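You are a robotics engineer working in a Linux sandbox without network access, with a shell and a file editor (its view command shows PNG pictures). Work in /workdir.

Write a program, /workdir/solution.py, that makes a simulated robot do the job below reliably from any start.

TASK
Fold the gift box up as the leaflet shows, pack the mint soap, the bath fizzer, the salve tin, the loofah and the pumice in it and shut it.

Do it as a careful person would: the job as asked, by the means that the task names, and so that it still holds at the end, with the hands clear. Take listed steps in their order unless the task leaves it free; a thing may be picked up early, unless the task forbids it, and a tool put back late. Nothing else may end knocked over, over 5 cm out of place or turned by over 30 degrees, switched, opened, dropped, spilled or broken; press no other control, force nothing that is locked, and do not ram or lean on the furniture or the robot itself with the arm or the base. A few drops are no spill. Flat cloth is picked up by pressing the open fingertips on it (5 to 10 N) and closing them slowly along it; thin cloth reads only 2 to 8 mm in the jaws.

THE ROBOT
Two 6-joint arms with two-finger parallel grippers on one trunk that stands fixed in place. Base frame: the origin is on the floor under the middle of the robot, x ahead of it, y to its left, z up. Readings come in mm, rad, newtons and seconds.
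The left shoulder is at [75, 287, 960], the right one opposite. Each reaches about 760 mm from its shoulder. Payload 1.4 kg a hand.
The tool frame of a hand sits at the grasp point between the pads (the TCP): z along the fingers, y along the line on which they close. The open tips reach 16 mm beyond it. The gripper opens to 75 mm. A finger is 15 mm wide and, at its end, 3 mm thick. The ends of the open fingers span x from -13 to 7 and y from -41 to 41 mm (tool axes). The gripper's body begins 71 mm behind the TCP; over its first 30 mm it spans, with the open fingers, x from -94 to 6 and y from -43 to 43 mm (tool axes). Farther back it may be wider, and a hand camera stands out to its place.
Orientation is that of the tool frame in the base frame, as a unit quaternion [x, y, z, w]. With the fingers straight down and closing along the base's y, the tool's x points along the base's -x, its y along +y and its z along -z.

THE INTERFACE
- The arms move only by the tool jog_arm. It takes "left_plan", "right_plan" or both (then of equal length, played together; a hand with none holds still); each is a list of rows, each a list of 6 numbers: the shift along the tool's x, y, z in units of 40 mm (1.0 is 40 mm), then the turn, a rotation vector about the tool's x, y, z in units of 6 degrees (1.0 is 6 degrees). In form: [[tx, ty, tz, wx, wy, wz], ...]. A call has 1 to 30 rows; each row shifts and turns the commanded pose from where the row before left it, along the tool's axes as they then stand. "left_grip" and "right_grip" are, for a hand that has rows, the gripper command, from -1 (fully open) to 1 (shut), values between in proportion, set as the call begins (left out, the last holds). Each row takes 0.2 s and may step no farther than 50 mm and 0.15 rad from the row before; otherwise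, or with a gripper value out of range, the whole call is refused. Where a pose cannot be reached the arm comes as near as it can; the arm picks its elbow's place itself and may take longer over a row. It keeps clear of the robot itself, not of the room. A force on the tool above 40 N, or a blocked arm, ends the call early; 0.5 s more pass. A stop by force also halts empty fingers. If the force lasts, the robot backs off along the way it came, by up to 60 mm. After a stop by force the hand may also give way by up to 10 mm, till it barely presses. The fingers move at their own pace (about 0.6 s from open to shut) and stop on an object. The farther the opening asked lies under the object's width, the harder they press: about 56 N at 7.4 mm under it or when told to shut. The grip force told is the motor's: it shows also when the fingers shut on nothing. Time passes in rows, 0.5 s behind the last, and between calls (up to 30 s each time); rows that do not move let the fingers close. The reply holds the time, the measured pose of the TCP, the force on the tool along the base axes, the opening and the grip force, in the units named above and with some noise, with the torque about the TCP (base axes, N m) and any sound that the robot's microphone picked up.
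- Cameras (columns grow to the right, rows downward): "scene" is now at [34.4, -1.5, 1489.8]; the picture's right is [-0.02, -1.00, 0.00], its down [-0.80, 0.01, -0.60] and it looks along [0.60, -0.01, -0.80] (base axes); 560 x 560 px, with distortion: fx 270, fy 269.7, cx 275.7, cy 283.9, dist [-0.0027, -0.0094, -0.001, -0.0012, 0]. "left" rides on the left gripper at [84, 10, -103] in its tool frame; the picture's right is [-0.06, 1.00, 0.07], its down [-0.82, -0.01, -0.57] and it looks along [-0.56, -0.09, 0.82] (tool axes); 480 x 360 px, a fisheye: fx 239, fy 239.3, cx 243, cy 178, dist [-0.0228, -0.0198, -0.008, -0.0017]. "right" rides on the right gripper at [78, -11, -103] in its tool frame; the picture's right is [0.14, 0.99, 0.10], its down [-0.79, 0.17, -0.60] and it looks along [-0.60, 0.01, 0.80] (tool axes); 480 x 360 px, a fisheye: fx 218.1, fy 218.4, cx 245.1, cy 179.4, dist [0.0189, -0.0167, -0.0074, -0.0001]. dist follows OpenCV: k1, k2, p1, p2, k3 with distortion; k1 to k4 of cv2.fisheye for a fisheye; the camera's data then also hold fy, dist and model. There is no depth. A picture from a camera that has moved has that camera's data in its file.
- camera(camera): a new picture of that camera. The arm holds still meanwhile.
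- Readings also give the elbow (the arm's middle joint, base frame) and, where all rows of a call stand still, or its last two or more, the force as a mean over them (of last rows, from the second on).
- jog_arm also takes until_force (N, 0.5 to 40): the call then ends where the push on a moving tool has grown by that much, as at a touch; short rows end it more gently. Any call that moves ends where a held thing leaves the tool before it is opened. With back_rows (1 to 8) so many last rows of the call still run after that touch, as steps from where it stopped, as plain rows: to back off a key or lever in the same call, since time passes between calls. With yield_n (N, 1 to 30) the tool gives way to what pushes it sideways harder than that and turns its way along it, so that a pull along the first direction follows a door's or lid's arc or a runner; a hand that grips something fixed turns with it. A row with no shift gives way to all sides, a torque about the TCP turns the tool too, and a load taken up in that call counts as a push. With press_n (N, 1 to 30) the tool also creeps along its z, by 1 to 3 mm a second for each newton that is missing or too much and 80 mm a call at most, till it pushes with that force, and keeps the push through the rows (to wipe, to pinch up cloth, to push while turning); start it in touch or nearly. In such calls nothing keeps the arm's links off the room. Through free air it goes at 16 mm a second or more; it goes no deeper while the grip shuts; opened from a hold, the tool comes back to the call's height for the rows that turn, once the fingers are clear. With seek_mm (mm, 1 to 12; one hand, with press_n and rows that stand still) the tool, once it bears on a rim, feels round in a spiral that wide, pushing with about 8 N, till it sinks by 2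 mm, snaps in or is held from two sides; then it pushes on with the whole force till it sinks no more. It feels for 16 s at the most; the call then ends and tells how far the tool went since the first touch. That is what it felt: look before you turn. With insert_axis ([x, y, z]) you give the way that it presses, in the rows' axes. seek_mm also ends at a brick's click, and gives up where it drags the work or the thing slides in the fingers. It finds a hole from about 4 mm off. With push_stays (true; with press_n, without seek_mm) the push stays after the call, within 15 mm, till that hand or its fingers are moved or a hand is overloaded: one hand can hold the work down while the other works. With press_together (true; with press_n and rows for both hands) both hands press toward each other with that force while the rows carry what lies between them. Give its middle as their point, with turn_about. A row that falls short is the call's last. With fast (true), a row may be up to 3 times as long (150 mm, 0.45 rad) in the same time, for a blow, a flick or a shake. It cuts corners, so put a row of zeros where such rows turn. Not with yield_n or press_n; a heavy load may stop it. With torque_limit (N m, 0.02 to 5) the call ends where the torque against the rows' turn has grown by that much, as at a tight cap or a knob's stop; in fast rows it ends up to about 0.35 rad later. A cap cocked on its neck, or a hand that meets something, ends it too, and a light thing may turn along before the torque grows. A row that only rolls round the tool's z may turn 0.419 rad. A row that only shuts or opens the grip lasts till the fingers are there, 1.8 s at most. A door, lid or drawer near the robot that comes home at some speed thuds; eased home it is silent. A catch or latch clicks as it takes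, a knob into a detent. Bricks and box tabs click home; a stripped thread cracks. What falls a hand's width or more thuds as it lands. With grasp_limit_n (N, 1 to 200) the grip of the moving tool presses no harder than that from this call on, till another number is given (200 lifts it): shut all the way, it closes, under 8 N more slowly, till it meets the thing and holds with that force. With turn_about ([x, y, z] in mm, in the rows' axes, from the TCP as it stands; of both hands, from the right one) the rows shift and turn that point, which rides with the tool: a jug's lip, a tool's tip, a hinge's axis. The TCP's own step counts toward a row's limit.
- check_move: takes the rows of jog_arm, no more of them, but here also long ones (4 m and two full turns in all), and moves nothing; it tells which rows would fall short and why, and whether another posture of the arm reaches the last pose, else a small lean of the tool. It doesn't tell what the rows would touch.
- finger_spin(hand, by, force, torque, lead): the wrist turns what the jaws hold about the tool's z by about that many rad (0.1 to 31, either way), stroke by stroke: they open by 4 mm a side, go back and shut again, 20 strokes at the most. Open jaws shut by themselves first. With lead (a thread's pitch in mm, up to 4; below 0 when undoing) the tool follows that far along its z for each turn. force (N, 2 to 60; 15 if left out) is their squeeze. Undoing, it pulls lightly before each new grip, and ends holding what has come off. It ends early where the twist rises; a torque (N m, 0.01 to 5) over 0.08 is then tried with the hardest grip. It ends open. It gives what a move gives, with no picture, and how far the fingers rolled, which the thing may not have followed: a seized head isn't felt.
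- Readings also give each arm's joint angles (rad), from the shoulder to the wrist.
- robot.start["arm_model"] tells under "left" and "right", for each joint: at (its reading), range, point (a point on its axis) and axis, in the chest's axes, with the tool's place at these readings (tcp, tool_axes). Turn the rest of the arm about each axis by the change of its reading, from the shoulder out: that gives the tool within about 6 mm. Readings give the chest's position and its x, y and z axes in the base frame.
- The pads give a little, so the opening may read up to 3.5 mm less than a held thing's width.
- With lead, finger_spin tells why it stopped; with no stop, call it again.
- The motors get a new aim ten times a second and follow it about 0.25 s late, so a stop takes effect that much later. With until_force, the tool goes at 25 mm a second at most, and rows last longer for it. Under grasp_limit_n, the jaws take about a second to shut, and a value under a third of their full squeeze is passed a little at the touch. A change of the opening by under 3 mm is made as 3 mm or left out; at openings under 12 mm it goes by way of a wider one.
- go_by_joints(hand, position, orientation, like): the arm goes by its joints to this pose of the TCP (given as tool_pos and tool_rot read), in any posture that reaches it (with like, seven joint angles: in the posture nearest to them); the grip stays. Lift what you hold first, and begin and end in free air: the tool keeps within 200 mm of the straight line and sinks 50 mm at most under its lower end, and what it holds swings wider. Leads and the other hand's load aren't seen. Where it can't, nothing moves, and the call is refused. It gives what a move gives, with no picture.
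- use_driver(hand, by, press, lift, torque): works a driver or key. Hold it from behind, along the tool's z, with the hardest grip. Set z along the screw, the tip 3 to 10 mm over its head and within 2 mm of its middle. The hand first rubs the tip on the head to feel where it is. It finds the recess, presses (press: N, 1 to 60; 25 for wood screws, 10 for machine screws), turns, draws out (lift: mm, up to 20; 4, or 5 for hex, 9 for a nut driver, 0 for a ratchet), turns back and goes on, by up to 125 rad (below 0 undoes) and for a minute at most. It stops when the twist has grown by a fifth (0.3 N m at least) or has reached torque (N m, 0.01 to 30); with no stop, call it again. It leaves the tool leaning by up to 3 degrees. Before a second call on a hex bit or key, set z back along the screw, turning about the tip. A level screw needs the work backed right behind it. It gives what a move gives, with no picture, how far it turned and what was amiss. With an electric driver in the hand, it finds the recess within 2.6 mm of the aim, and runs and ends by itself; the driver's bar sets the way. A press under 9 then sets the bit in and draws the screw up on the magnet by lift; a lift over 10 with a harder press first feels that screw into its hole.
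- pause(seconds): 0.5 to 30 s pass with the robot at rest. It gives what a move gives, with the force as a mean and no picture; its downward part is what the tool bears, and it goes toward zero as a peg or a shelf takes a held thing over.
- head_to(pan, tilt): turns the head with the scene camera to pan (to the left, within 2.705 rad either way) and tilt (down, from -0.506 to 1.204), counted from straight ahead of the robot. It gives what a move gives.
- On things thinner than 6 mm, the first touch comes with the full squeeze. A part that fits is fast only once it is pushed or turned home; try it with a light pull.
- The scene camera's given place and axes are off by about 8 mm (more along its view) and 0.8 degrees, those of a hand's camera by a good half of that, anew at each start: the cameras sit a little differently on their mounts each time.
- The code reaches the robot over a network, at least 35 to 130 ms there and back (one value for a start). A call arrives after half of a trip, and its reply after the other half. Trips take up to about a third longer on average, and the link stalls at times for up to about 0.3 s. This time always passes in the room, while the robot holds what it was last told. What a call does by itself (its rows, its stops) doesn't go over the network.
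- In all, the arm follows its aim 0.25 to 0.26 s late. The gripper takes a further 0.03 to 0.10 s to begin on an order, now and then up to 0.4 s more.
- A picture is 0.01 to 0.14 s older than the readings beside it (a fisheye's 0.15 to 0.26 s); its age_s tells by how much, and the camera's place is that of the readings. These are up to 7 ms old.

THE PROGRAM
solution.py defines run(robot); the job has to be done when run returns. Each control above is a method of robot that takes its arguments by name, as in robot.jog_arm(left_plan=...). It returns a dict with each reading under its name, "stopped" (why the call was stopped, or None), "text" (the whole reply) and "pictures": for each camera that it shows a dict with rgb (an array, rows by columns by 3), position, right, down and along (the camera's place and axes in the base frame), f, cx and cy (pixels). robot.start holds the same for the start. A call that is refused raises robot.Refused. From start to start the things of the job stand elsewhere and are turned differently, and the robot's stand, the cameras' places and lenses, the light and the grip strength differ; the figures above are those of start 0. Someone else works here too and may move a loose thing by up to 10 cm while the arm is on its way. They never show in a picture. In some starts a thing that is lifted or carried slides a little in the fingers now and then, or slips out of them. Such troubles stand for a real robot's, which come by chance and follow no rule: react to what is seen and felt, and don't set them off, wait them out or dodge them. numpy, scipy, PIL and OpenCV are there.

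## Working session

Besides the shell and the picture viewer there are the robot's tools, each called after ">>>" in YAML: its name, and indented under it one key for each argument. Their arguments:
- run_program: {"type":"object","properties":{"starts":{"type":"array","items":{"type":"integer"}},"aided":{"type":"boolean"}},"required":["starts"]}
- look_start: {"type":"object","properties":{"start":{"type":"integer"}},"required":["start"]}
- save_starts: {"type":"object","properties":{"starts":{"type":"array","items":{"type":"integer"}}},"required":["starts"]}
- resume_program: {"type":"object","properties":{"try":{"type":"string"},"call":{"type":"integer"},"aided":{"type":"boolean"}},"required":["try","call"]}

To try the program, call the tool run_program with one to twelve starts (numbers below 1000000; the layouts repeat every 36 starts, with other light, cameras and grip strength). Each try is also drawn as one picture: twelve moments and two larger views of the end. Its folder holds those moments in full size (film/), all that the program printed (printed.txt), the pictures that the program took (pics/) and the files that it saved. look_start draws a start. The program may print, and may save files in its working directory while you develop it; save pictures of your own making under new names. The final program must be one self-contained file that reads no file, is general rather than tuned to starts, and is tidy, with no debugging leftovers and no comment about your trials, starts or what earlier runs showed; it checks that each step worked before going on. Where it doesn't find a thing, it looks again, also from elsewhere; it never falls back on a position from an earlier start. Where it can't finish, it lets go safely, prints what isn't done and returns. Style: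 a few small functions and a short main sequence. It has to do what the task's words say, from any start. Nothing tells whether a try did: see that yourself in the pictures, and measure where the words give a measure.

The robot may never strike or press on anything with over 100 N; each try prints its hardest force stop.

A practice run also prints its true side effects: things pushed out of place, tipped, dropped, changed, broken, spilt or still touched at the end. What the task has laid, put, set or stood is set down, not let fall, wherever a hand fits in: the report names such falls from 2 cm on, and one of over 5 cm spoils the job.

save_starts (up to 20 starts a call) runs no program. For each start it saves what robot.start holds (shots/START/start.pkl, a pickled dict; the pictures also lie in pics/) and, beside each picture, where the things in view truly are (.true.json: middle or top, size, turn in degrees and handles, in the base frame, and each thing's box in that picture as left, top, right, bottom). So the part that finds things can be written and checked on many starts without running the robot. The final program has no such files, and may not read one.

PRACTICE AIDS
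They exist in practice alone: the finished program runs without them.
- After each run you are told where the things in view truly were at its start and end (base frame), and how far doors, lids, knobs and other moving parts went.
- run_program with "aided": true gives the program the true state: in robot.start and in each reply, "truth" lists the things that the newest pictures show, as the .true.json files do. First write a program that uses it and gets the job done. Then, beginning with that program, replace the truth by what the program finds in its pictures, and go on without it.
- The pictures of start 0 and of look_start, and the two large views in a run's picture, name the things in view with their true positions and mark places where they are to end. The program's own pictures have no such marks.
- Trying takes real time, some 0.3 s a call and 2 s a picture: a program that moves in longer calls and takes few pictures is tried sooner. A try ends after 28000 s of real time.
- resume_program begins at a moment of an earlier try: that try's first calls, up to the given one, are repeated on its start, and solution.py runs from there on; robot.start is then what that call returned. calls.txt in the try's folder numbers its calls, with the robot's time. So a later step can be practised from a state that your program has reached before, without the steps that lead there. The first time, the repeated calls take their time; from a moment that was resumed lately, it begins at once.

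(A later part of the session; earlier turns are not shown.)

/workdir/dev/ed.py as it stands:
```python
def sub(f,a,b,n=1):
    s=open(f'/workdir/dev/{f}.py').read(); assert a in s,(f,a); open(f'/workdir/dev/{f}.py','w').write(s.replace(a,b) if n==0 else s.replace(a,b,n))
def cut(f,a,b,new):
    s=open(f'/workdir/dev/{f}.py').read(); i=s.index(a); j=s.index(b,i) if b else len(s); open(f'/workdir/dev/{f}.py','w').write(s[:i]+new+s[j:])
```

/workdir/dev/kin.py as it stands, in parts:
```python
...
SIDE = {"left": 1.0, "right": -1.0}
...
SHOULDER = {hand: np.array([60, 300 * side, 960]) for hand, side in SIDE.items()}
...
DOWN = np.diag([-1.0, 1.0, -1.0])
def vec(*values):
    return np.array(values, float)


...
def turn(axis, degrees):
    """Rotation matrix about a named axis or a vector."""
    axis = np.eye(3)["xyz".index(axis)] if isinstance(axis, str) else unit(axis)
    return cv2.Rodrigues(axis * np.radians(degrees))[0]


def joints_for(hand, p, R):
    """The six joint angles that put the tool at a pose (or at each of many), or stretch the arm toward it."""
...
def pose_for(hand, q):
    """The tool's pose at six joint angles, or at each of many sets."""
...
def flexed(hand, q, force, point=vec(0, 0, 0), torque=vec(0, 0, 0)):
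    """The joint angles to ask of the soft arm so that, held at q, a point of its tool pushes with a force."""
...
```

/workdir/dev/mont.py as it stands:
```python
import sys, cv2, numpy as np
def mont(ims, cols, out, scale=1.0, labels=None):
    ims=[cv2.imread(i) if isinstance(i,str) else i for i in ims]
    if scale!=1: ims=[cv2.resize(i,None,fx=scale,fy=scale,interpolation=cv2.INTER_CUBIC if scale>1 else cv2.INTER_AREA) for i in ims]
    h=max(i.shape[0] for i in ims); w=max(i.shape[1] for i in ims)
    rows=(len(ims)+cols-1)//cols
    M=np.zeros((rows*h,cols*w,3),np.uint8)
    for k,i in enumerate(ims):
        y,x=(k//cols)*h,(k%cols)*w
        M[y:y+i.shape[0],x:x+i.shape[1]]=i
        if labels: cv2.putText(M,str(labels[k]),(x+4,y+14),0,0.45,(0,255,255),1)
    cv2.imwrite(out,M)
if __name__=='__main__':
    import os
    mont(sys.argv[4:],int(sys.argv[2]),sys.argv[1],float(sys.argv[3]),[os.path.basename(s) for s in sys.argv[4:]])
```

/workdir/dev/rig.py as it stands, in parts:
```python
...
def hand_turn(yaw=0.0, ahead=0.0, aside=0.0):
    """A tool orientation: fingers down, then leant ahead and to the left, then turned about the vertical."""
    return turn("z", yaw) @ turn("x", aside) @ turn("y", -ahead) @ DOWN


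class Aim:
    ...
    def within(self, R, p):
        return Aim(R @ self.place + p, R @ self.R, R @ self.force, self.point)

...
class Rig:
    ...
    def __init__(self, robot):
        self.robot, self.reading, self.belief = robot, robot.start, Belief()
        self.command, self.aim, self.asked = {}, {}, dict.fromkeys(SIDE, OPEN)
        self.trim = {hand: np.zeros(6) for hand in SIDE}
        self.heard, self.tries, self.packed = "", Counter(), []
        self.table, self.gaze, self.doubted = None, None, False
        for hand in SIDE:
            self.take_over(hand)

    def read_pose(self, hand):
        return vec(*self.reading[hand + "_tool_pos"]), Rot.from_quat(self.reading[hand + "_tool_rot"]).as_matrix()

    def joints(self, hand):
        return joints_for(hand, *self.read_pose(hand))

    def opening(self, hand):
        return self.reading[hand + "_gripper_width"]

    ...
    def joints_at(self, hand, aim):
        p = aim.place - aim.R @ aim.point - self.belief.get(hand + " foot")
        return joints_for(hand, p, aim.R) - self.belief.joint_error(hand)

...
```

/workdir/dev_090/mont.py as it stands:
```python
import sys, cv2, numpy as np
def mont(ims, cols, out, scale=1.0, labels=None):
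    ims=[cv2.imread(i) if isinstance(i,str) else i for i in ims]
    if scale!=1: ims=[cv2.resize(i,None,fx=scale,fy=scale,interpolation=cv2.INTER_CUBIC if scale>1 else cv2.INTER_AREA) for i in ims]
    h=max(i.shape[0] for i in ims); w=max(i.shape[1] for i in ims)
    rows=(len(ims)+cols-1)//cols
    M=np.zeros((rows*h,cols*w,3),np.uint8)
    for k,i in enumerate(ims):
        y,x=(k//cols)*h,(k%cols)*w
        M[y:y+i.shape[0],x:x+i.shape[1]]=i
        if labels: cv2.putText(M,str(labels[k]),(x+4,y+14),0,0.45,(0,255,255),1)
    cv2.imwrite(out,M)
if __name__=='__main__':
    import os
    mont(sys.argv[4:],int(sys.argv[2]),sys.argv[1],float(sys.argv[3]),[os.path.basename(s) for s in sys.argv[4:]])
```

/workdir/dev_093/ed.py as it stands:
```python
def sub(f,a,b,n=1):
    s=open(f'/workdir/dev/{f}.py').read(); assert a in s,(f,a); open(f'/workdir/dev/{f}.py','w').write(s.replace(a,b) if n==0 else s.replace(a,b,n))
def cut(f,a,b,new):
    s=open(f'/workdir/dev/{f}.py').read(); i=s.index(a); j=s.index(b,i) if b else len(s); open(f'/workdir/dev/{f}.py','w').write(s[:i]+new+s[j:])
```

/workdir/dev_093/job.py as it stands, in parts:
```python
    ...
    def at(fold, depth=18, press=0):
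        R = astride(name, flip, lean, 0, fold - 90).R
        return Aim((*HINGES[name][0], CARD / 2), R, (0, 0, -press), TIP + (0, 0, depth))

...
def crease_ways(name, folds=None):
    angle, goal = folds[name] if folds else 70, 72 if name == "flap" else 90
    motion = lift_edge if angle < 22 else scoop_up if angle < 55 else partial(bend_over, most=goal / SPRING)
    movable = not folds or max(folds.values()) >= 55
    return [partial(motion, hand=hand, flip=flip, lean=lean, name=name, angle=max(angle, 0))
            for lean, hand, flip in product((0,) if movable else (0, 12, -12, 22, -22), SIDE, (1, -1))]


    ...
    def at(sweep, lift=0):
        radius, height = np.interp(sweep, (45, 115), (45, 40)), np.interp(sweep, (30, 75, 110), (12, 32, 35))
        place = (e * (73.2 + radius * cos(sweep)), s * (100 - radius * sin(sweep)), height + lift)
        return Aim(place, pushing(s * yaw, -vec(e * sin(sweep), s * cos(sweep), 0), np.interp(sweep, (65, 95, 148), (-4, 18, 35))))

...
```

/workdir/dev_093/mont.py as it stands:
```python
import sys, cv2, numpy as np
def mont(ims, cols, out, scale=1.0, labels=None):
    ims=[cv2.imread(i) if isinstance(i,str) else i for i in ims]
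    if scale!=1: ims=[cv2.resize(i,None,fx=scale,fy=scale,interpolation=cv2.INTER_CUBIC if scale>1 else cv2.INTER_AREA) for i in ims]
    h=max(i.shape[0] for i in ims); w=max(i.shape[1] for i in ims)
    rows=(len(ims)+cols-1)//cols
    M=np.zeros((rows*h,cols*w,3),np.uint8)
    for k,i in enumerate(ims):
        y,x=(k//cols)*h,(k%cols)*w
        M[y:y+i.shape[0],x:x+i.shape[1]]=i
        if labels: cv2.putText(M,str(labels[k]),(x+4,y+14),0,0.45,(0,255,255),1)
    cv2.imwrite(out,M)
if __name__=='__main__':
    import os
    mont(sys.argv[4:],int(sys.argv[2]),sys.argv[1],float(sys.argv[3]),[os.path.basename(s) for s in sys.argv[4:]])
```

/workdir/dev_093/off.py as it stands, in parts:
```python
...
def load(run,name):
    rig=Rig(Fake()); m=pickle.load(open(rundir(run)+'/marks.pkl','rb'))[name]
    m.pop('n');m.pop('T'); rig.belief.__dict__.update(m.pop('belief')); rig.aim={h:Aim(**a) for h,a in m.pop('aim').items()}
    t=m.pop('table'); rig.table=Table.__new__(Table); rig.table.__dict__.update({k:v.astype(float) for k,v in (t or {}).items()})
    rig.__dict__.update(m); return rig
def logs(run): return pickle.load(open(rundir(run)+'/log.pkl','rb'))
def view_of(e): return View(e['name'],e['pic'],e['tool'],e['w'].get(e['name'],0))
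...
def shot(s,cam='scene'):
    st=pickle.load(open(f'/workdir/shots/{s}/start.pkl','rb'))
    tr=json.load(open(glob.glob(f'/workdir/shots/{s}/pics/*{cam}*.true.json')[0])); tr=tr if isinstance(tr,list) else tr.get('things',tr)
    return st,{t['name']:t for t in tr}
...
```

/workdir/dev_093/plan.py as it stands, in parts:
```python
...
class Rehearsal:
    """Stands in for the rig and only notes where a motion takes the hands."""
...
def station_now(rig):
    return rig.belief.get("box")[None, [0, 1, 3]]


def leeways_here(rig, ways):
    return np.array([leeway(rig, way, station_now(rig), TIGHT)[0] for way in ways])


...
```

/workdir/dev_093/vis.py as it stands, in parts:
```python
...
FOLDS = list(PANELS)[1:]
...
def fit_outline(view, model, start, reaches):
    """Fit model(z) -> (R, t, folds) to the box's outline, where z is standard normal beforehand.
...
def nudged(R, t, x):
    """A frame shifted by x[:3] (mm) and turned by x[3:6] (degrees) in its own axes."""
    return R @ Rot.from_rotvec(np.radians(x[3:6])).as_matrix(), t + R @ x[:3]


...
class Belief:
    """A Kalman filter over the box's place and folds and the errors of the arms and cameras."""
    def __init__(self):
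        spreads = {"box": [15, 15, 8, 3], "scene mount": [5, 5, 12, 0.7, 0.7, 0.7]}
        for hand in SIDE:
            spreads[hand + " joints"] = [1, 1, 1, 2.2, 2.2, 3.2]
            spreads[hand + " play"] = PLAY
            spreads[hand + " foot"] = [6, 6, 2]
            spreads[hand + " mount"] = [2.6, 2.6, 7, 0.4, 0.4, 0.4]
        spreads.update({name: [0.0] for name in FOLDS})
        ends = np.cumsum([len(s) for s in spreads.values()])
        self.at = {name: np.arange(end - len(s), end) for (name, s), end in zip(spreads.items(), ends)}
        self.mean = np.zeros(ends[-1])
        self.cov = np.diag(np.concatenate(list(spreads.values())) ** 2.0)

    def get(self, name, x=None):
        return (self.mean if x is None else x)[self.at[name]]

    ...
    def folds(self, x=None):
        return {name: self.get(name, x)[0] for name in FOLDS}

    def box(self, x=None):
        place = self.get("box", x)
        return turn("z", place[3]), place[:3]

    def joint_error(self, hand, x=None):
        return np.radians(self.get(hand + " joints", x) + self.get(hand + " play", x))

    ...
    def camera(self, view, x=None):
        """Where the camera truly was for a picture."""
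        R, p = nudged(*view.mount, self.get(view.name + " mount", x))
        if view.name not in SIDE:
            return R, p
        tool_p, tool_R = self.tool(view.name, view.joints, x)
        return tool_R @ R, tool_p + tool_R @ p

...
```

```bash
cd /workdir; grep -o "joint 4 at its end[^!>]*" runs/094_start34/log.txt | head -4; dev/T 94_34 568-590; python3 - <<'EOF'
exec(open('/workdir/dev/off.py').read())
import glob,json
rig=load('94_34','568'); f=rig.belief.folds(); print(station_now(rig),leeways_here(rig,crease_ways('left wing',f)),np.degrees(rig.belief.joint_error('left')),rig.belief.get('left foot'))
for w in crease_ways('left wing',f)[:2]:
    print([np.round(np.degrees(rig.joints_at('left',s['left'].within(*rig.belief.box())))[3:]).astype(int).tolist() for s in Rehearsal(w).scenes[1:]])
S={}
for s in range(36):
    st,T=shot(s)
    for k in ('loofah','pumice','mint soap','salve tin','bath fizzer'):
        if k in T: S.setdefault(k,[]).append(T[k])
print(S['loofah'][0])
for k,v in S.items():
    for key in ('size','diameter','radius','height'):
        if key in v[0]: print(k,key,np.min([t[key] for t in v],0),np.max([t[key] for t in v],0))
EOF
```

```text
joint 4 at its end (1 is at the shoulder); sho   
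joint 4 at its end (1 is at the shoulder); short   
joint 4 at its end (1 is at the shoulder); short 
joint 4 at its end (1 is at the shoulder); sho 
569 l 205,92,2 d 4,1,0 F -9,-1,0 w44  [ 8 0 10] 0.4
573 l 205,92,2 d 13,3,2 F 7,1,0 w44  [10 -1 10] 0.4
574 l 205,92,2 d 15,5,-5 F -4,-2,-1 w44  
575 l 205,92,2 d 14,3,-5 F 3,0,0 w44  
576 l 205,92,2 d 11,3,-5 F 9,3,-1 w44  
577 l 205,92,2 d 12,3,-3 F -5,-2,0 w44  
578 l 205,92,2 d 10,3,-1 F -7,-3,0 w44  
579 l 205,92,2 d 0,2,2 F 0,0,1 w44  
581 l 211,63,21 d 0,0,0 F -3,-1,7 w2 lw=147 [24 -1 10] 0.4
583 l 205,92,2 d -2,0,5 F -3,-1,-2 w2 lw=90 lid=-2 [ 9 -4 11] 0.4 tilt2
585 l 200,90,97 d 0,0,0 F -7,-2,-1 w30 lw=88 lid=-0 [ 9 -4 10] 0.4 tilt1
588 l 14,204,189 d 0,0,0 F 4,2,1 w30  
[[281.6 236.5 -11.4]] [  10.3  -51.5 -138.9 -115.6] [ 1.1  0.8  1.3 -9.   1.9  0.3] [-22.8   6.2   3.7]
[[87, 88, -8], [90, 74, -16], [80, 74, -15], [72, 88, -8], [72, 125, 7], [104, 148, 24], [72, 125, 7], [72, 88, -8], [72, 88, -8], [79, 88, -8], [87, 88, -8]]
[[67, 88, 170], [66, 74, 161], [58, 74, 163], [52, 88, 170], [52, 125, -172], [71, 147, -151], [52, 125, -172], [52, 88, 170], [52, 88, 170], [59, 88, 170], [67, 88, 170]]
{'name': 'loofah', 'centre': [595.0, -113.0, 764.0], 'corners': [[567.0, -115.0, 772.0], [576.0, -134.0, 772.0], [622.0, -111.0, 772.0], [613.0, -93.0, 772.0]], 'top_z': 775.0, 'box': [303, 272, 319, 287]}
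pumice size [55. 37. 20.] [65. 43. 24.]
mint soap size [52. 35. 19.] [60. 40. 23.]
salve tin size [41. 41. 19.] [48. 48. 23.]
bath fizzer size [41. 41. 21.] [48. 48. 25.]
```

```bash
cd /workdir; cat dev/off.py | head -30; cat dev/replay.py; python3 - <<'EOF'
exec(open('/workdir/dev/off.py').read())
B=Belief()
for r in ['91_14','92_11','93_12','93_34','94_34','94_4','94_6','94_2']:
    L=logs(r)
    for i in (7,len(L)//2,len(L)-1):
        x=L[i]['before'][0]
        if i==len(L)-1 or r=='94_34': print(r,i,*[np.round(B.get(h+k,x)).astype(int) for h in SIDE for k in (' joints',' foot')],np.round(B.get('scene mount',x),1))
EOF
```

```text
import sys,pickle,json,glob,copy,os; sys.path.insert(0,'/workdir/dev')
for _f in ('kin','vis','find','rig','plan','job','pack','main'):
    if os.path.exists(f'/workdir/dev/{_f}.py'): exec(compile(open(f'/workdir/dev/{_f}.py').read(),f'/workdir/dev/{_f}.py','exec'))
np.set_printoptions(precision=1,suppress=True,linewidth=200)
from mont import mont
O=hand_turn
class Fake:
    def __init__(s):
        s.start=pickle.load(open('/workdir/shots/27/start.pkl','rb'))
def rundir(run): return glob.glob('/workdir/runs/%03d_start%s'%(int(str(run).split('_')[0]),(str(run)+'_*').split('_')[1]))[0]
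def load(run,name):
    rig=Rig(Fake()); m=pickle.load(open(rundir(run)+'/marks.pkl','rb'))[name]
    m.pop('n');m.pop('T'); rig.belief.__dict__.update(m.pop('belief')); rig.aim={h:Aim(**a) for h,a in m.pop('aim').items()}
    t=m.pop('table'); rig.table=Table.__new__(Table); rig.table.__dict__.update({k:v.astype(float) for k,v in (t or {}).items()})
    rig.__dict__.update(m); return rig
def logs(run): return pickle.load(open(rundir(run)+'/log.pkl','rb'))
def view_of(e): return View(e['name'],e['pic'],e['tool'],e['w'].get(e['name'],0))
ITEMS=('pumice','mint soap','loofah','salve tin','bath fizzer')
def shot(s,cam='scene'):
    st=pickle.load(open(f'/workdir/shots/{s}/start.pkl','rb'))
    tr=json.load(open(glob.glob(f'/workdir/shots/{s}/pics/*{cam}*.true.json')[0])); tr=tr if isinstance(tr,list) else tr.get('things',tr)
    return st,{t['name']:t for t in tr}
def draw_treats(B,v,mid,reach,found,cell=1.5):
    steps=np.arange(-reach-20,reach+20,cell); grid=np.stack(np.meshgrid(steps,steps,indexing='ij'),-1)+mid[:2]
    im=from_above(B,v,grid,mid[2]+11)[...,::-1].astype(np.uint8).copy()
    for t in found:
        c=((t.place[:2]-grid[0,0])/cell)[::-1].astype(int)
        cv2.ellipse(im,(int(c[0]),int(c[1])),(int(t.length/2/cell),int(t.width/2/cell)),90-t.heading,0,360,(0,0,255) if t.score>.5 else (255,0,0),1)
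        cv2.putText(im,f'{t.score*100:.0f}',(int(c[0])-8,int(c[1])+4),0,0.4,(0,0,0),1)
    return im
import os
exec(open('/workdir/dev/ev.py').read().split("if __name__")[0])
exec(os.environ.get('X',''))
def replay(r,upto=None):
    L=logs(r); B=belief_of(L[0]); out=[]; prev=None
    for i,e in enumerate(L):
        v=view_of(e); b0=belief_of(e)
        if 'pack' in e['where'][-2:] or e['where'][-1]=='loose_treats': continue
        if i and 'calibrate' not in e['where']:
            if 'carry' in e['where'] and 'leave_wall' in e['where']: B.mean[B.at['box'][[0,1,3]]]=b0.get('box')[[0,1,3]]
            sh=2 if 'approach' in e['where'] else 8 if 'overview' in e['where'] else 3 if 'tuck_ear' in e['where'] else 10
            B.loosen('box',vec(1,1,0,.3)*sh)
            for k in FOLDS:
                sd=np.sqrt(b0.cov[b0.at[k][0],b0.at[k][0]])
                if sd>0: B.reset(k,b0.get(k),sd)
                elif abs(b0.get(k)-B.get(k))>8 or ('ear' in k and abs(b0.get(k)-B.get(k))>3): B.reset(k,b0.get(k),1.5)
        if e['name'] in SIDE:
            B.reset(e['name']+' play',0,PLAY)
            if e['w'][e['name']]>70: B.see_fingers(v,e['w'][e['name']])
        s=B.see_box(v); tf=tfolds(e['T']); b=e['truth'].get('gift box')
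        d=np.r_[B.get('box')[:3]-b['centre'],(B.get('box')[3]-b['yaw']+90)%360-180] if b else np.full(4,np.nan)
        out.append((r,i,e['name'],kind(e),s,d,{k:(B.folds()[k],tf.get(k,0)) for k in FOLDS if b0.cov[b0.at[k][0],b0.at[k][0]]>10 and 'ear' not in k}))
        if i==upto: return out[-1],B,v
        if b and np.hypot(*d[:2])>25: B.mean[B.at['box'][[0,1,3]]]-=d[[0,1,3]]; B.loosen('box',(6,6,0,2))
    med=np.nanmedian([o[5] for o in out[7:]],0); return [(*o[:5],o[5]-med,o[6]) for o in out],med,B.mean
if __name__=='__main__':
    from multiprocessing import Pool
    if ':' in sys.argv[1]:
        def f(a):
            r,i=a.split(':'); o,B,v=replay(r,int(i)); print(a,o[3],round(o[4],2),o[5],{ABBR(k):np.round(x) for k,x in o[6].items()}); im=overlay(B,v,0)
            return cv2.resize(im[130:370,110:430],(480,360)) if im.shape[0]==560 else im
        with Pool(2) as p: ims=p.map(f,sys.argv[1:],1)
        mont(ims,3 if len(ims)!=4 else 2,'/tmp/a.png',1,sys.argv[1:]); sys.exit()
    with Pool(2) as p: P=p.map(replay,sys.argv[1:],1)
    R=sum([p[0] for p in P],[]); pickle.dump(P,open('/tmp/ev.pkl','wb')); print(*[p[1] for p in P])
    fe=np.array([a-b for r in R if r[3]!='shut_lid' for a,b in r[6].values()]); pe=np.array([np.hypot(*r[5][:2]) for r in R if r[1]>6])
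    print('ALL share %.3f pos %.2f %.2f fold bias %.1f sd %.1f'%(np.mean([r[4] for r in R]),np.nanmean(pe),np.nanpercentile(pe,95),fe.mean(),fe.std()))
    if os.environ.get('X'): sys.exit()
    grp=lambda r:'pre '+r[2] if r[3][:4]=='pre ' else 'ear' if 'ear' in r[3] else r[3]
    for k in sorted({grp(r) for r in R}):
        X=[r for r in R if grp(r)==k]; s=np.array([r[4] for r in X]); pe=np.array([np.hypot(*r[5][:2]) for r in X]); fe=[(abs(a-b),r[0],r[1],ABBR(n),a,b) for r in X for n,(a,b) in r[6].items()]
        w=X[int(np.nanargmax(pe))] if np.isfinite(pe).any() else X[0]; lo=X[s.argmin()]
        print(f'{k:10s} n{len(X)} sh {np.median(s):.2f} min {s.min():.2f} {lo[0]}:{lo[1]} pos {np.nanmedian(pe):.1f} {np.nanpercentile(pe,90):.1f} {np.nanmax(pe):.0f} {w[0]}:{w[1]}',('fold %.1f max %.0f %s:%d %s %.0f/%.0f'%(np.median([f[0] for f in fe]),*max(fe)) if fe else ''))
91_14 129 [ 0  1  0 -1  0  0] [-5  7  1] [-1  0  0 -1 -2  5] [-1  0  0] [ 6.2 -3.7  5.7 -0.5 -0.7  0.6]
92_11 119 [ 0  0  1 -6  1  0] [-8  0 -1] [-1  1  1 -7  0  5] [-10  -3   1] [ 1.7 -0.9 23.6 -0.9 -0.2  0.1]
93_12 134 [0 0 1 2 1 0] [ 6 -2  2] [-1  0  1  2  0 -2] [7 2 1] [ -1.1   7.2 -14.2  -0.6   0.2  -0.2]
93_34 112 [ 1  1  0 -8  2  0] [-26   7   4] [ 0  0  2  2  0 -3] [11  4  0] [-1.4 -2.8 13.6 -0.5 -0.5  1. ]
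94_34 7 [ 0 -1  2 -7  1 -1] [-20   2   0] [ 0  1  0  3  0 -3] [8 4 0] [-4.8 -0.8 11.  -0.2 -0.5  0.9]
94_34 72 [ 1  1  1 -8  2  0] [-25   5   4] [ 0  1  1  3  0 -3] [12  3  0] [-3.5 -0.5 18.3 -0.2 -0.3  0.9]
94_34 143 [  1   1   2 -10   2   0] [-21   5   5] [ 0  1  1  2  0 -3] [11  4 -3] [-3.8  2.  20.  -0.2 -0.3  0.8]
94_4 136 [ 0  0  0 -2  0  0] [-2  7  0] [ 0  0  1 -4  2  0] [-6  4  0] [ 5.1 -3.   2.5  0.3 -0.9 -1.2]
94_6 159 [ 0  0  2  2 -1  1] [8 1 0] [0 0 2 1 1 0] [ 4 -1  3] [-2.3 -4.7  7.1  0.1  0.   0.8]
94_2 89 [-1  0  0 -1 -2  3] [-2  4  0] [-1  0  1 -2 -1 -3] [-3 -2  2] [ 1.5 -3.9 -8.9 -0.4  0.1 -0.4]
```

```bash
cd /workdir; cat > dev/cal.py <<'EOF'
exec(open('/workdir/dev/off.py').read())
def poses(r):
    out=[]
    for i,e in enumerate(logs(r)):
        b=e['truth'].get('gift box')
        if e['name'] not in SIDE or 'after' not in e or e['shares'][-1]<.75 or not b or b.get('tilt'): continue
        B=Belief(); B.mean=e['after']; v=view_of(e); (cR,cp),(bR,bp)=B.camera(v),B.box(); R0,p0=bR.T@cR,bR.T@(cp-bp); f0=B.folds(); mv=[k for k in FOLDS if abs(f0[k])>3]
        S=vec(10,10,10,3,3,3)
        def model(z):
            R,p=nudged(R0,p0,z[:6]*S); return R.T,-R.T@p,{**f0,**{k:f0[k]+1.5*a for k,a in zip(mv,z[6:])}}
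        z,I,sh=fit_outline(v,model,np.zeros(6+len(mv)),(5,3,3))
        if I is None: continue
        C=np.linalg.inv(I+np.eye(len(z)))[:6,:6]*np.outer(S,S); R,p=nudged(R0,p0,z[:6]*S); tR=turn('z',b['yaw']+90); tp=vec(*b['centre'])-(0,0,1.5)
        g=np.r_[R.T@np.cross((0,0,1),p)*np.radians(1),R.T[:,2]]*0.3; C=C+np.outer(g,g)+np.diag([.5,.5,.5,.05,.05,.05])
        out.append(dict(i=i,h=e['name'],q=v.joints,mount=v.mount,R=tR@R,p=tR@p+tp,C=C))
    return out
if __name__=='__main__':
    from multiprocessing import Pool
    R=['91_14','92_11','93_12','93_34','94_34','94_4','94_6','94_2']
    with Pool(2) as p: P=p.map(poses,R,1)
    pickle.dump(dict(zip(R,P)),open('/tmp/poses.pkl','wb')); print([len(p) for p in P])
EOF
OMP_NUM_THREADS=1 python3 dev/cal.py
cat > /tmp/c.py <<'EOF'
exec(open('/workdir/dev/off.py').read())
P=pickle.load(open('/tmp/poses.pkl','rb')); P['94_34']+=P.pop('93_34')
G=dict(joints=[1,1,1,4,4,4],foot=[8,8,4],mount=[2.6,2.6,7,.4,.4,.4],tshift=[10,10,4],trot=[4,4,4],radial=[10,10],base=[.7,.7],gain=[.03]*6,sag=[2,2,2,2,2])
def cam(e,x):
    g=lambda k:x.get(k,np.zeros(len(G[k]))); h=e['h']; q=e['q']
    if 'tau' not in e: e['tau']=(flexed(h,q,vec(0,0,-10),vec(-20,0,-110))-q)*57.3
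    dq=np.radians(g('joints')+np.r_[0,g('sag')]*e['tau']*vec(0,.15,.15,.08,.08,.08))+g('gain')*(q-vec(0,.5,1.5,1,1.57,0))
    p,R=pose_for(h,q+dq); p=p+turn('z',np.degrees(-SIDE[h]*q[0]))[:,:2]@g('radial')
    R,p=nudged(R,p,np.r_[g('tshift'),g('trot')]); Rb=Rot.from_rotvec(np.radians(np.r_[g('base'),0])).as_matrix(); R,p=Rb@R,Rb@(p-SHOULDER[h])+SHOULDER[h]+g('foot')
    mR,mp=nudged(*e['mount'],g('mount')); return R@mR,p+R@mp
def fit(E,keys):
    S=np.concatenate([G[k] for k in keys]); un=lambda z:dict(zip(keys,np.split(z*S,np.cumsum([len(G[k]) for k in keys])[:-1])))
    W=[np.linalg.cholesky(np.linalg.inv(e['C'])).T for e in E]
    def res(z):
        x=un(z); o=[z]
        for e,w in zip(E,W):
            R,p=cam(e,x); o.append(w@np.r_[e['R'].T@(p-e['p']),np.degrees(cv2.Rodrigues(e['R'].T@R)[0].ravel())])
        return np.concatenate(o)
    s=least_squares(res,np.zeros(len(S)),loss='soft_l1',f_scale=2,max_nfev=8); return 2*s.cost/(6*len(E)),un(s.x)
def job(a):
    r,h,m=a; return fit([e for e in P[r] if e['h']==h],m.split()+['mount'])
if __name__=='__main__':
    from multiprocessing import Pool
    C=[('94_34','left'),('94_34','right'),('92_11','left'),('92_11','right'),('93_12','left'),('94_4','left'),('91_14','left')]
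    with Pool(2) as p:
        for m in sys.argv[1:]:
            o=p.map(job,[(r,h,m.strip('!')) for r,h in C],1); print(m,[round(float(a[0]),2) for a in o])
            if '!' in m:
                for a in o[:4]: print('   ',*[np.round(v*(100 if k=='gain' else 1),1) for k,v in a[1].items()])
EOF
OMP_NUM_THREADS=1 python3 /tmp/c.py 'joints' 'joints foot!' 'joints radial' 'joints tshift trot' 'joints foot gain' 'joints foot sag' 'joints foot tshift trot radial base gain sag!'
```

```text
[69, 65, 58, 72, 83, 84, 69, 62]
joints [4.64, 2.24, 2.73, 2.87, 2.08, 0.9, 0.48]
joints foot! [2.42, 1.12, 0.77, 1.2, 0.64, 0.61, 0.46]
    [  0.5   0.5   4.3 -11.6   1.8   0. ] [-20.2  -1.8  15.6] [ 3.5  3.1 -3.7 -0.3  0.4  0.1]
    [-0.1  0.4 -0.1  3.4  0.3 -2.8] [12.5  3.  -2.6] [ 2.3  3.4  7.1  0.2  0.2 -0. ]
    [ 0.2  0.4  1.1 -5.8  0.6  0.4] [-16.3   2.    7.5] [-3.6  0.4  1.8  0.3 -0.   0.1]
    [-0.6  1.4  1.2 -6.5 -0.1  4.9] [-18.3  -1.2  10.9] [ 2.4  4.1 -3.6 -0.2  0.  -0.1]
joints radial [3.8, 1.72, 1.51, 1.6, 1.88, 0.76, 0.44]
joints tshift trot [4.63, 2.21, 2.81, 2.77, 2.08, 0.89, 0.47]
joints foot gain [2.1, 1.09, 0.65, 0.95, 0.44, 0.53, 0.42]
joints foot sag [2.38, 1.16, 0.68, 1.03, 0.49, 0.53, 0.43]
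joints foot tshift trot radial base gain sag! [2.08, 0.98, 0.61, 0.76, 0.36, 0.5, 0.34]
    [ 0.1 -1.   1.6 -8.1  1.8 -0.3] [-19.8   1.3   2.7] [-0.5  3.9 -0.5] [-0.2 -0.2 -0.2] [-0.1 -5.8] [0.2 0.1] [ 1.   4.   1.9 -2.3  0.   0.1] [-0.3  1.4 -1.6  0.7 -0.1] [ 0.3  0.1 -1.2 -0.   0.  -0. ]
    [-0.   0.2 -0.3  3.5  0.2 -1.3] [15.1  6.3 -2.9] [-3.5  2.3  1.3] [-0.2  0.4 -1.6] [-5.2 -0.6] [-0.3  0.2] [-0.3  0.4 -0.1  0.3  0.2 -0.1] [-0.5  0.2  1.   1.7  0.2] [ 0.1 -0.1  4.6  0.   0.  -0. ]
    [ 0.  -0.5  0.7 -4.8  0.8  0.3] [-11.4   2.5   1.5] [-0.2 -3.3  0.5] [-0.   0.4  0.1] [-4.2 -2.3] [-0.3 -0. ] [ 0.9  0.8 -0.2 -1.2 -0.2 -0.1] [ 0.2  1.  -0.2  0.5 -0.1] [-0.2 -0.1  1.3  0.  -0.   0. ]
    [-0.9 -0.4  1.4 -6.  -0.9  2.7] [-13.5   3.7   4.5] [-3.2  3.8 -1.6] [ 0.2 -0.2  2.2] [-5.2  0.9] [-0.7 -0.3] [ 0.3  0.2 -0.9 -1.2 -0.2  0. ] [ 0.3  1.5 -0.4  0.2  1.3] [ 0.2  0.6 -2.7 -0.  -0.   0. ]
```

```bash
cd /workdir; cat > /tmp/c2.py <<'EOF'
exec(open('/tmp/c.py').read().split("if __name__")[0])
G['foot']=[30,30,30]; G['joints']=[2,2,2,5,5,5]
from multiprocessing import Pool
C=[(r,h) for r in P for h in SIDE]
with Pool(2) as p: O=p.map(job,[(r,h,'joints foot') for r,h in C],1)
for c,o in zip(C,O): print(c[0],c[1][0],'%.1f'%o[0],np.round(o[1]['joints'],1),np.round(o[1]['foot']))
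def errs(x):
    E=[]
    for (r,h),o in zip(C,O):
        s=SIDE[h]; q=joints_for(h,x[:3]*(1,s,1),hand_turn(0,x[3],s*x[4])); E.append(pose_for(h,q+np.radians(o[1]['joints']))[0]+o[1]['foot']-pose_for(h,q)[0])
    return np.array(E)
s=least_squares(lambda x:errs(x).ravel(),vec(350,150,850,0,0),x_scale=[50,50,50,10,10]); print(s.x,errs(s.x).mean(0),errs(s.x).std(0))
for x in ((350,150,800,0,0),(400,250,800,0,0)): print(errs(vec(*x)).mean(0),errs(vec(*x)).std(0))
print(np.sqrt(np.mean([o[1]['joints']**2 for o in O],0)),np.mean([o[1]['joints'] for o in O],0))
E=[e for e in P['94_34'] if e['h']=='left']; x=O[C.index(('94_34','left'))][1]; o=[]
for e in E:
    R,p=cam(e,x); d=np.r_[e['R'].T@(p-e['p']),np.degrees(cv2.Rodrigues(e['R'].T@R)[0].ravel())]; c=d@np.linalg.solve(e['C'],d)
    if c>45: o.append((e['i'],int(c),np.round(np.degrees(e['q'])).astype(int).tolist(),np.round(p-e['p']).astype(int).tolist()))
print(*o[:12],sep='\n')
EOF
OMP_NUM_THREADS=1 python3 /tmp/c2.py
```

```text
91_14 l 0.5 [-0.1  0.3  0.2 -0.8  0.2  0.5] [-1. -0.  1.]
91_14 r 0.5 [-0.8  0.7  0.3 -0.5 -1.8  5. ] [ 1. -6.  1.]
92_11 l 0.7 [ 0.2  0.5  1.1 -5.9  0.6  0.4] [-16.   2.   9.]
92_11 r 1.7 [-0.6  0.4  0.4 -4.9  0.   4.9] [-20.  -1.   5.]
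93_12 l 0.6 [-0.1 -0.1  1.   1.8  0.9  0.2] [13. -3. -0.]
93_12 r 1.6 [-0.5  0.8  0.4  2.8 -0.1 -1.6] [15.  2.  1.]
94_34 l 2.4 [  0.5   0.6   4.4 -11.7   1.8   0. ] [-20.  -2.  17.]
94_34 r 1.2 [-0.1  0.4  0.2  3.2  0.1 -2.8] [13.  3.  0.]
94_4 l 0.6 [-0.1  0.2  0.1 -1.7 -0.2  0.5] [-5.  1.  1.]
94_4 r 0.6 [ 0.1  1.1  0.3 -4.6  1.6 -0.1] [-16.  -1.  10.]
94_6 l 0.7 [-0.2 -0.3  0.9  2.5 -0.7  0.9] [14.  3. -6.]
94_6 r 0.8 [-0.4  2.3 -0.8  1.5  1.  -0.4] [ 2. -3. 11.]
94_2 l 0.6 [-0.3  0.2  1.1 -2.1 -2.   2.9] [-1.  7.  4.]
94_2 r 0.5 [-1.   1.1  0.1 -1.7 -0.9 -3.4] [-7.  1.  3.]
[295.4 239.4 852.2   3.  -14.8] [-0.7 -1.  -0.8] [1.1 2.5 2.6]
[-0.9 -1.6 -1.8] [1.4 5.3 2. ]
[-1.2 -1.5 -2.1] [1.3 3.1 2.1]
[0.5 0.9 1.3 4.3 1.1 2.4] [-0.2  0.6  0.7 -1.6  0.   0.5]
(52, 57, [11, 45, 69, 60, 81, -27], [3, -10, -4])
(82, 80, [26, 66, 38, 85, 88, -103], [-9, -4, 3])
(92, 47, [-1, 63, 44, 80, 89, -10], [-8, -5, 1])
(94, 55, [-4, 67, 36, 85, 86, -14], [-9, -5, 2])
(103, 63, [25, 69, 32, 87, 90, 14], [-10, -1, 3])
(112, 110, [16, 73, 21, 86, 88, -79], [-13, -6, 5])
(113, 57, [18, 67, 36, 84, 88, -82], [-8, -7, 5])
(121, 45, [33, 54, 51, 86, 104, 103], [-7, -6, 1])
(51, 52, [-3, 17, 111, 44, 85, -12], [-1, -9, -4])
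(60, 45, [50, 36, 86, 67, 97, -64], [9, 2, 1])
(79, 50, [26, 17, 110, 58, 78, -82], [11, -1, -1])
(86, 61, [33, 37, 83, 67, 88, -23], [12, -3, -2])
```

```bash
cd /workdir; cat > /tmp/c3.py <<'EOF'
exec(open('/tmp/c.py').read().split("if __name")[0])
G['foot']=[30,30,30]; G['joints']=[2,2,2,5,5,5]
for r,h in (('94_34','left'),('92_11','right'),('93_12','right')):
    E=[e for e in P[r] if e['h']==h]; c,x=fit(E,['joints','foot','mount']); D=[];F=[];Wt=[]
    for e in E:
        R,p=cam(e,x); d=np.r_[e['R'].T@(p-e['p']),np.degrees(cv2.Rodrigues(e['R'].T@R)[0].ravel())]
        J=[]
        for k in range(6):
            R1,p1=cam(e,{**x,'joints':x['joints']+np.eye(6)[k]}); J.append(np.r_[e['R'].T@(p1-e['p']),np.degrees(cv2.Rodrigues(e['R'].T@R1)[0].ravel())]-d)
        J=np.array(J).T; Ci=np.linalg.inv(e['C']); dq=-np.linalg.solve(J.T@Ci@J+np.eye(6),J.T@Ci@d); D.append(dq); rr=d+J@dq; Wt.append((d@Ci@d,rr@Ci@rr)); q=e['q']
        F.append(np.r_[q,e['tau'][1:],np.sign(e['tau'][3:]),q[1]+q[2]+q[3],e['i']])
    D,F=np.array(D),np.array(F); print(r,h,len(E),'sd',np.round(D.std(0),2).tolist(),np.median(Wt,0))
    N='q1 q2 q3 q4 q5 q6 t2 t3 t4 t5 t6 s4 s5 s6 pitch i'.split()
    for k in range(6):
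        cc=np.nan_to_num([np.corrcoef(D[:,k],f)[0,1] for f in F.T]); o=np.argsort(-abs(cc))[:2]; print('  ',k+1,*[f'{N[j]}:{cc[j]:.2f}' for j in o],end='')
    print()
EOF
OMP_NUM_THREADS=1 python3 /tmp/c3.py 2>/dev/null; sed -i 's/max_nfev=8/max_nfev=25/' /tmp/c.py;  OMP_NUM_THREADS=1 python3 /tmp/c2.py | head -18
```

```text
94_34 left 120 sd [0.45, 0.57, 0.69, 0.32, 0.26, 0.5] [15.5  0.5]
   1 q3:0.56 q2:-0.49   2 q2:0.36 t2:0.30   3 q2:-0.41 q3:0.35   4 q2:-0.33 q3:0.26   5 q1:-0.51 t5:0.35   6 t3:-0.19 q1:0.17
92_11 right 14 sd [0.3, 0.44, 0.34, 0.28, 0.36, 0.37] [10.6  0.4]
   1 q2:-0.66 s4:0.62   2 q3:-0.83 q4:0.80   3 q4:-0.74 pitch:-0.70   4 q4:-0.93 s4:0.89   5 s4:0.55 q1:-0.49   6 t2:-0.36 t6:0.32
93_12 right 14 sd [0.34, 0.27, 0.33, 0.25, 0.29, 0.38] [12.   0.3]
   1 q6:-0.80 t5:-0.48   2 t4:-0.73 t3:-0.68   3 t3:0.75 t4:0.68   4 q6:-0.55 s4:0.48   5 t3:-0.49 t4:-0.48   6 q6:-0.85 s6:0.71
91_14 l 0.5 [-0.1  0.3  0.2 -0.8  0.2  0.5] [-1. -0.  1.]
91_14 r 0.5 [-0.8  0.7  0.3 -0.5 -1.8  5. ] [ 1. -6.  1.]
92_11 l 0.7 [ 0.2  0.5  1.2 -5.9  0.6  0.4] [-16.   2.   9.]
92_11 r 1.0 [-0.6  2.   1.5 -7.3 -0.1  4.9] [-18.  -2.  18.]
93_12 l 0.6 [-0.1 -0.1  1.   1.8  0.9  0.2] [13. -3. -0.]
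93_12 r 0.8 [-0.7  1.5 -0.3  2.8 -0.1 -1.9] [11.  1.  1.]
94_34 l 2.4 [  0.5   0.6   4.4 -11.7   1.8   0. ] [-20.  -2.  17.]
94_34 r 1.1 [-0.1  0.3 -0.1  3.5  0.3 -2.8] [13.  3. -3.]
94_4 l 0.6 [-0.1  0.2  0.1 -1.7 -0.2  0.5] [-5.  1.  1.]
94_4 r 0.6 [ 0.1  1.1  0.3 -4.6  1.6 -0.1] [-16.  -1.  10.]
94_6 l 0.7 [-0.2 -0.3  0.9  2.5 -0.7  0.9] [14.  3. -6.]
94_6 r 0.8 [-0.4  2.3 -0.8  1.5  1.  -0.4] [ 2. -4. 11.]
94_2 l 0.6 [-0.3  0.2  1.1 -2.1 -2.   2.9] [-1.  7.  4.]
94_2 r 0.5 [-1.   1.1  0.1 -1.7 -0.9 -3.4] [-7.  1.  3.]
[288.1 250.3 855.3   1.1 -11.7] [-0.6 -1.1 -0.9] [0.9 2.6 2.8]
[-1.  -1.8 -2.1] [1.4 5.3 2. ]
[-1.3 -1.7 -2.5] [1.3 3.2 2.1]
[0.5 1.  1.4 4.5 1.1 2.4] [-0.3  0.7  0.7 -1.7  0.   0.5]
```

```bash
cd /workdir; python3 - <<'EOF'
exec(open('/workdir/dev/off.py').read())
for s in (34,11,12,14,6):
    st,T=shot(s)
    for h in SIDE:
        q=np.array(st[h+'_joint angles'])[[0,1,3,4,5,6]]; p,R=vec(*st[h+'_tool_pos']),Rot.from_quat(st[h+'_tool_rot']).as_matrix()
        p1,R1=pose_for(h,q); print(s,h,np.degrees(q-joints_for(h,p,R)),p-p1,np.degrees(cv2.Rodrigues(R@R1.T)[0].ravel()))
st,T=shot(34); print([j['range'] for j in st['arm_model']['left']['joints']] if 'joints' in st['arm_model']['left'] else st['arm_model']['left'].keys())
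EOF
```

```text
34 left [-0.1 -0.   0.2 -0.1 -0.  -0. ] [-0.2 -0.3  0.5] [ 0.  -0.  -0.1]
34 right [-0.  -0.1  0.  -0.   0.   0. ] [-0.   0.1 -0.1] [0.  0.1 0.1]
11 left [-0. -0.  0. -0. -0. -0.] [ 0. -0. -0.] [ 0.  0. -0.]
11 right [-0.  -0.   0.  -0.1 -0.  -0. ] [-0.1  0.1  0.1] [-0.  0.  0.]
12 left [ 0.1 -0.   0.   0.  -0.  -0. ] [ 0.2  0.4 -0.2] [0.  0.  0.1]
12 right [ 0.  -0.1  0.2 -0.1  0.1  0. ] [0.3 0.2 0. ] [ 0.   0.1 -0. ]
14 left [-0.  -0.   0.1  0.  -0.  -0. ] [ 0.  -0.3  0. ] [-0.  -0.1  0. ]
14 right [ 0.1  0.1 -0.1 -0.   0.1  0.1] [-0.5 -0.3  0.2] [ 0.1  0.  -0.1]
6 left [-0.   0.1 -0.1  0.1 -0.   0.1] [-0.1  0.   0.1] [ 0.  -0.1 -0.1]
6 right [-0.1 -0.2  0.2 -0.2 -0.  -0. ] [-0.1  0.4 -0.1] [-0.1  0.1  0.1]
dict_keys(['at', 'range', 'point', 'axis', 'slides', 'tcp', 'tool_axes'])
```

```bash
cd /workdir; grep -n "def belief_of" -A3 dev/ev.py; sed -i 's/L=logs(r); B=belief_of(L\[0\]); out/L=logs(r); B=Belief(); B.reset("box",belief_of(L[1]).get("box"),(10,10,8,2)); out/' dev/replay.py; export OMP_NUM_THREADS=1; time X=pass python3 dev/replay.py 94_34 92_11 94_4 93_12
cat > /tmp/e.py <<'EOF'
exec(open('/workdir/dev/ed.py').read())
sub('vis','[1, 1, 1, 2.2, 2.2, 3.2]','[0.7, 1, 1.3, 4, 1.8, 3.2]')
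sub('vis','[6, 6, 2]','[2.5, 3, 2]')
sub('vis','''** 2.0)
''','''** 2.0)
        for hand in SIDE:
            self.tie_foot(hand)

    def tie_foot(self, hand):
        """An arm reads truest in the middle of its working space: there its shift makes up for its joints' errors."""
        middle, mix = vec(310, 245 * SIDE[hand], 840), np.eye(len(self.mean))
        moved, _ = pose_for(hand, joints_for(hand, middle, DOWN) + np.radians(np.eye(6)))
        mix[np.ix_(self.at[hand + " foot"], self.at[hand + " joints"])] = (middle - moved).T
        self.cov = mix @ self.cov @ mix.T
''')
EOF
python3 /tmp/e.py;  X=pass python3 dev/replay.py 94_34 92_11 94_4 93_12; X='PLAY[:]=[.3,.25,.3,.35,.3,.4]' python3 dev/replay.py 94_34 92_11 94_4 93_12
```

```text
5:def belief_of(e):
6-    B=Belief(); B.mean,B.cov=e['before'][0].copy(),e['before'][1].copy(); return B
7-def perr(B,e):
8-    b=e['truth'].get('gift box')
[  1.4  -0.  -10.   -0.3] [ 9.7 -2.1 -8.7  0.4] [ 5.2  2.3 -4.4 -0.1] [-4.3  0.5 -2.9 -0.1]
ALL share 0.922 pos 2.97 8.05 fold bias 0.5 sd 4.7
[-2.2  3.6 -2.5  0.4] [ 0.4 -1.4 -0.9  0.4] [ 0.   2.5 -1.9 -0.3] [ 0.5  1.6 -1.3  0. ]
ALL share 0.922 pos 2.84 8.08 fold bias 0.5 sd 4.6
[-1.8  3.7 -2.4  0.4] [ 0.4 -1.6 -0.6  0.4] [-0.1  2.7 -1.8 -0.3] [ 0.5  1.6 -1.4  0. ]
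ALL share 0.922 pos 2.89 8.77 fold bias 0.5 sd 4.6
real	1m5.423s
user	1m44.791s
sys	0m0.434s
```

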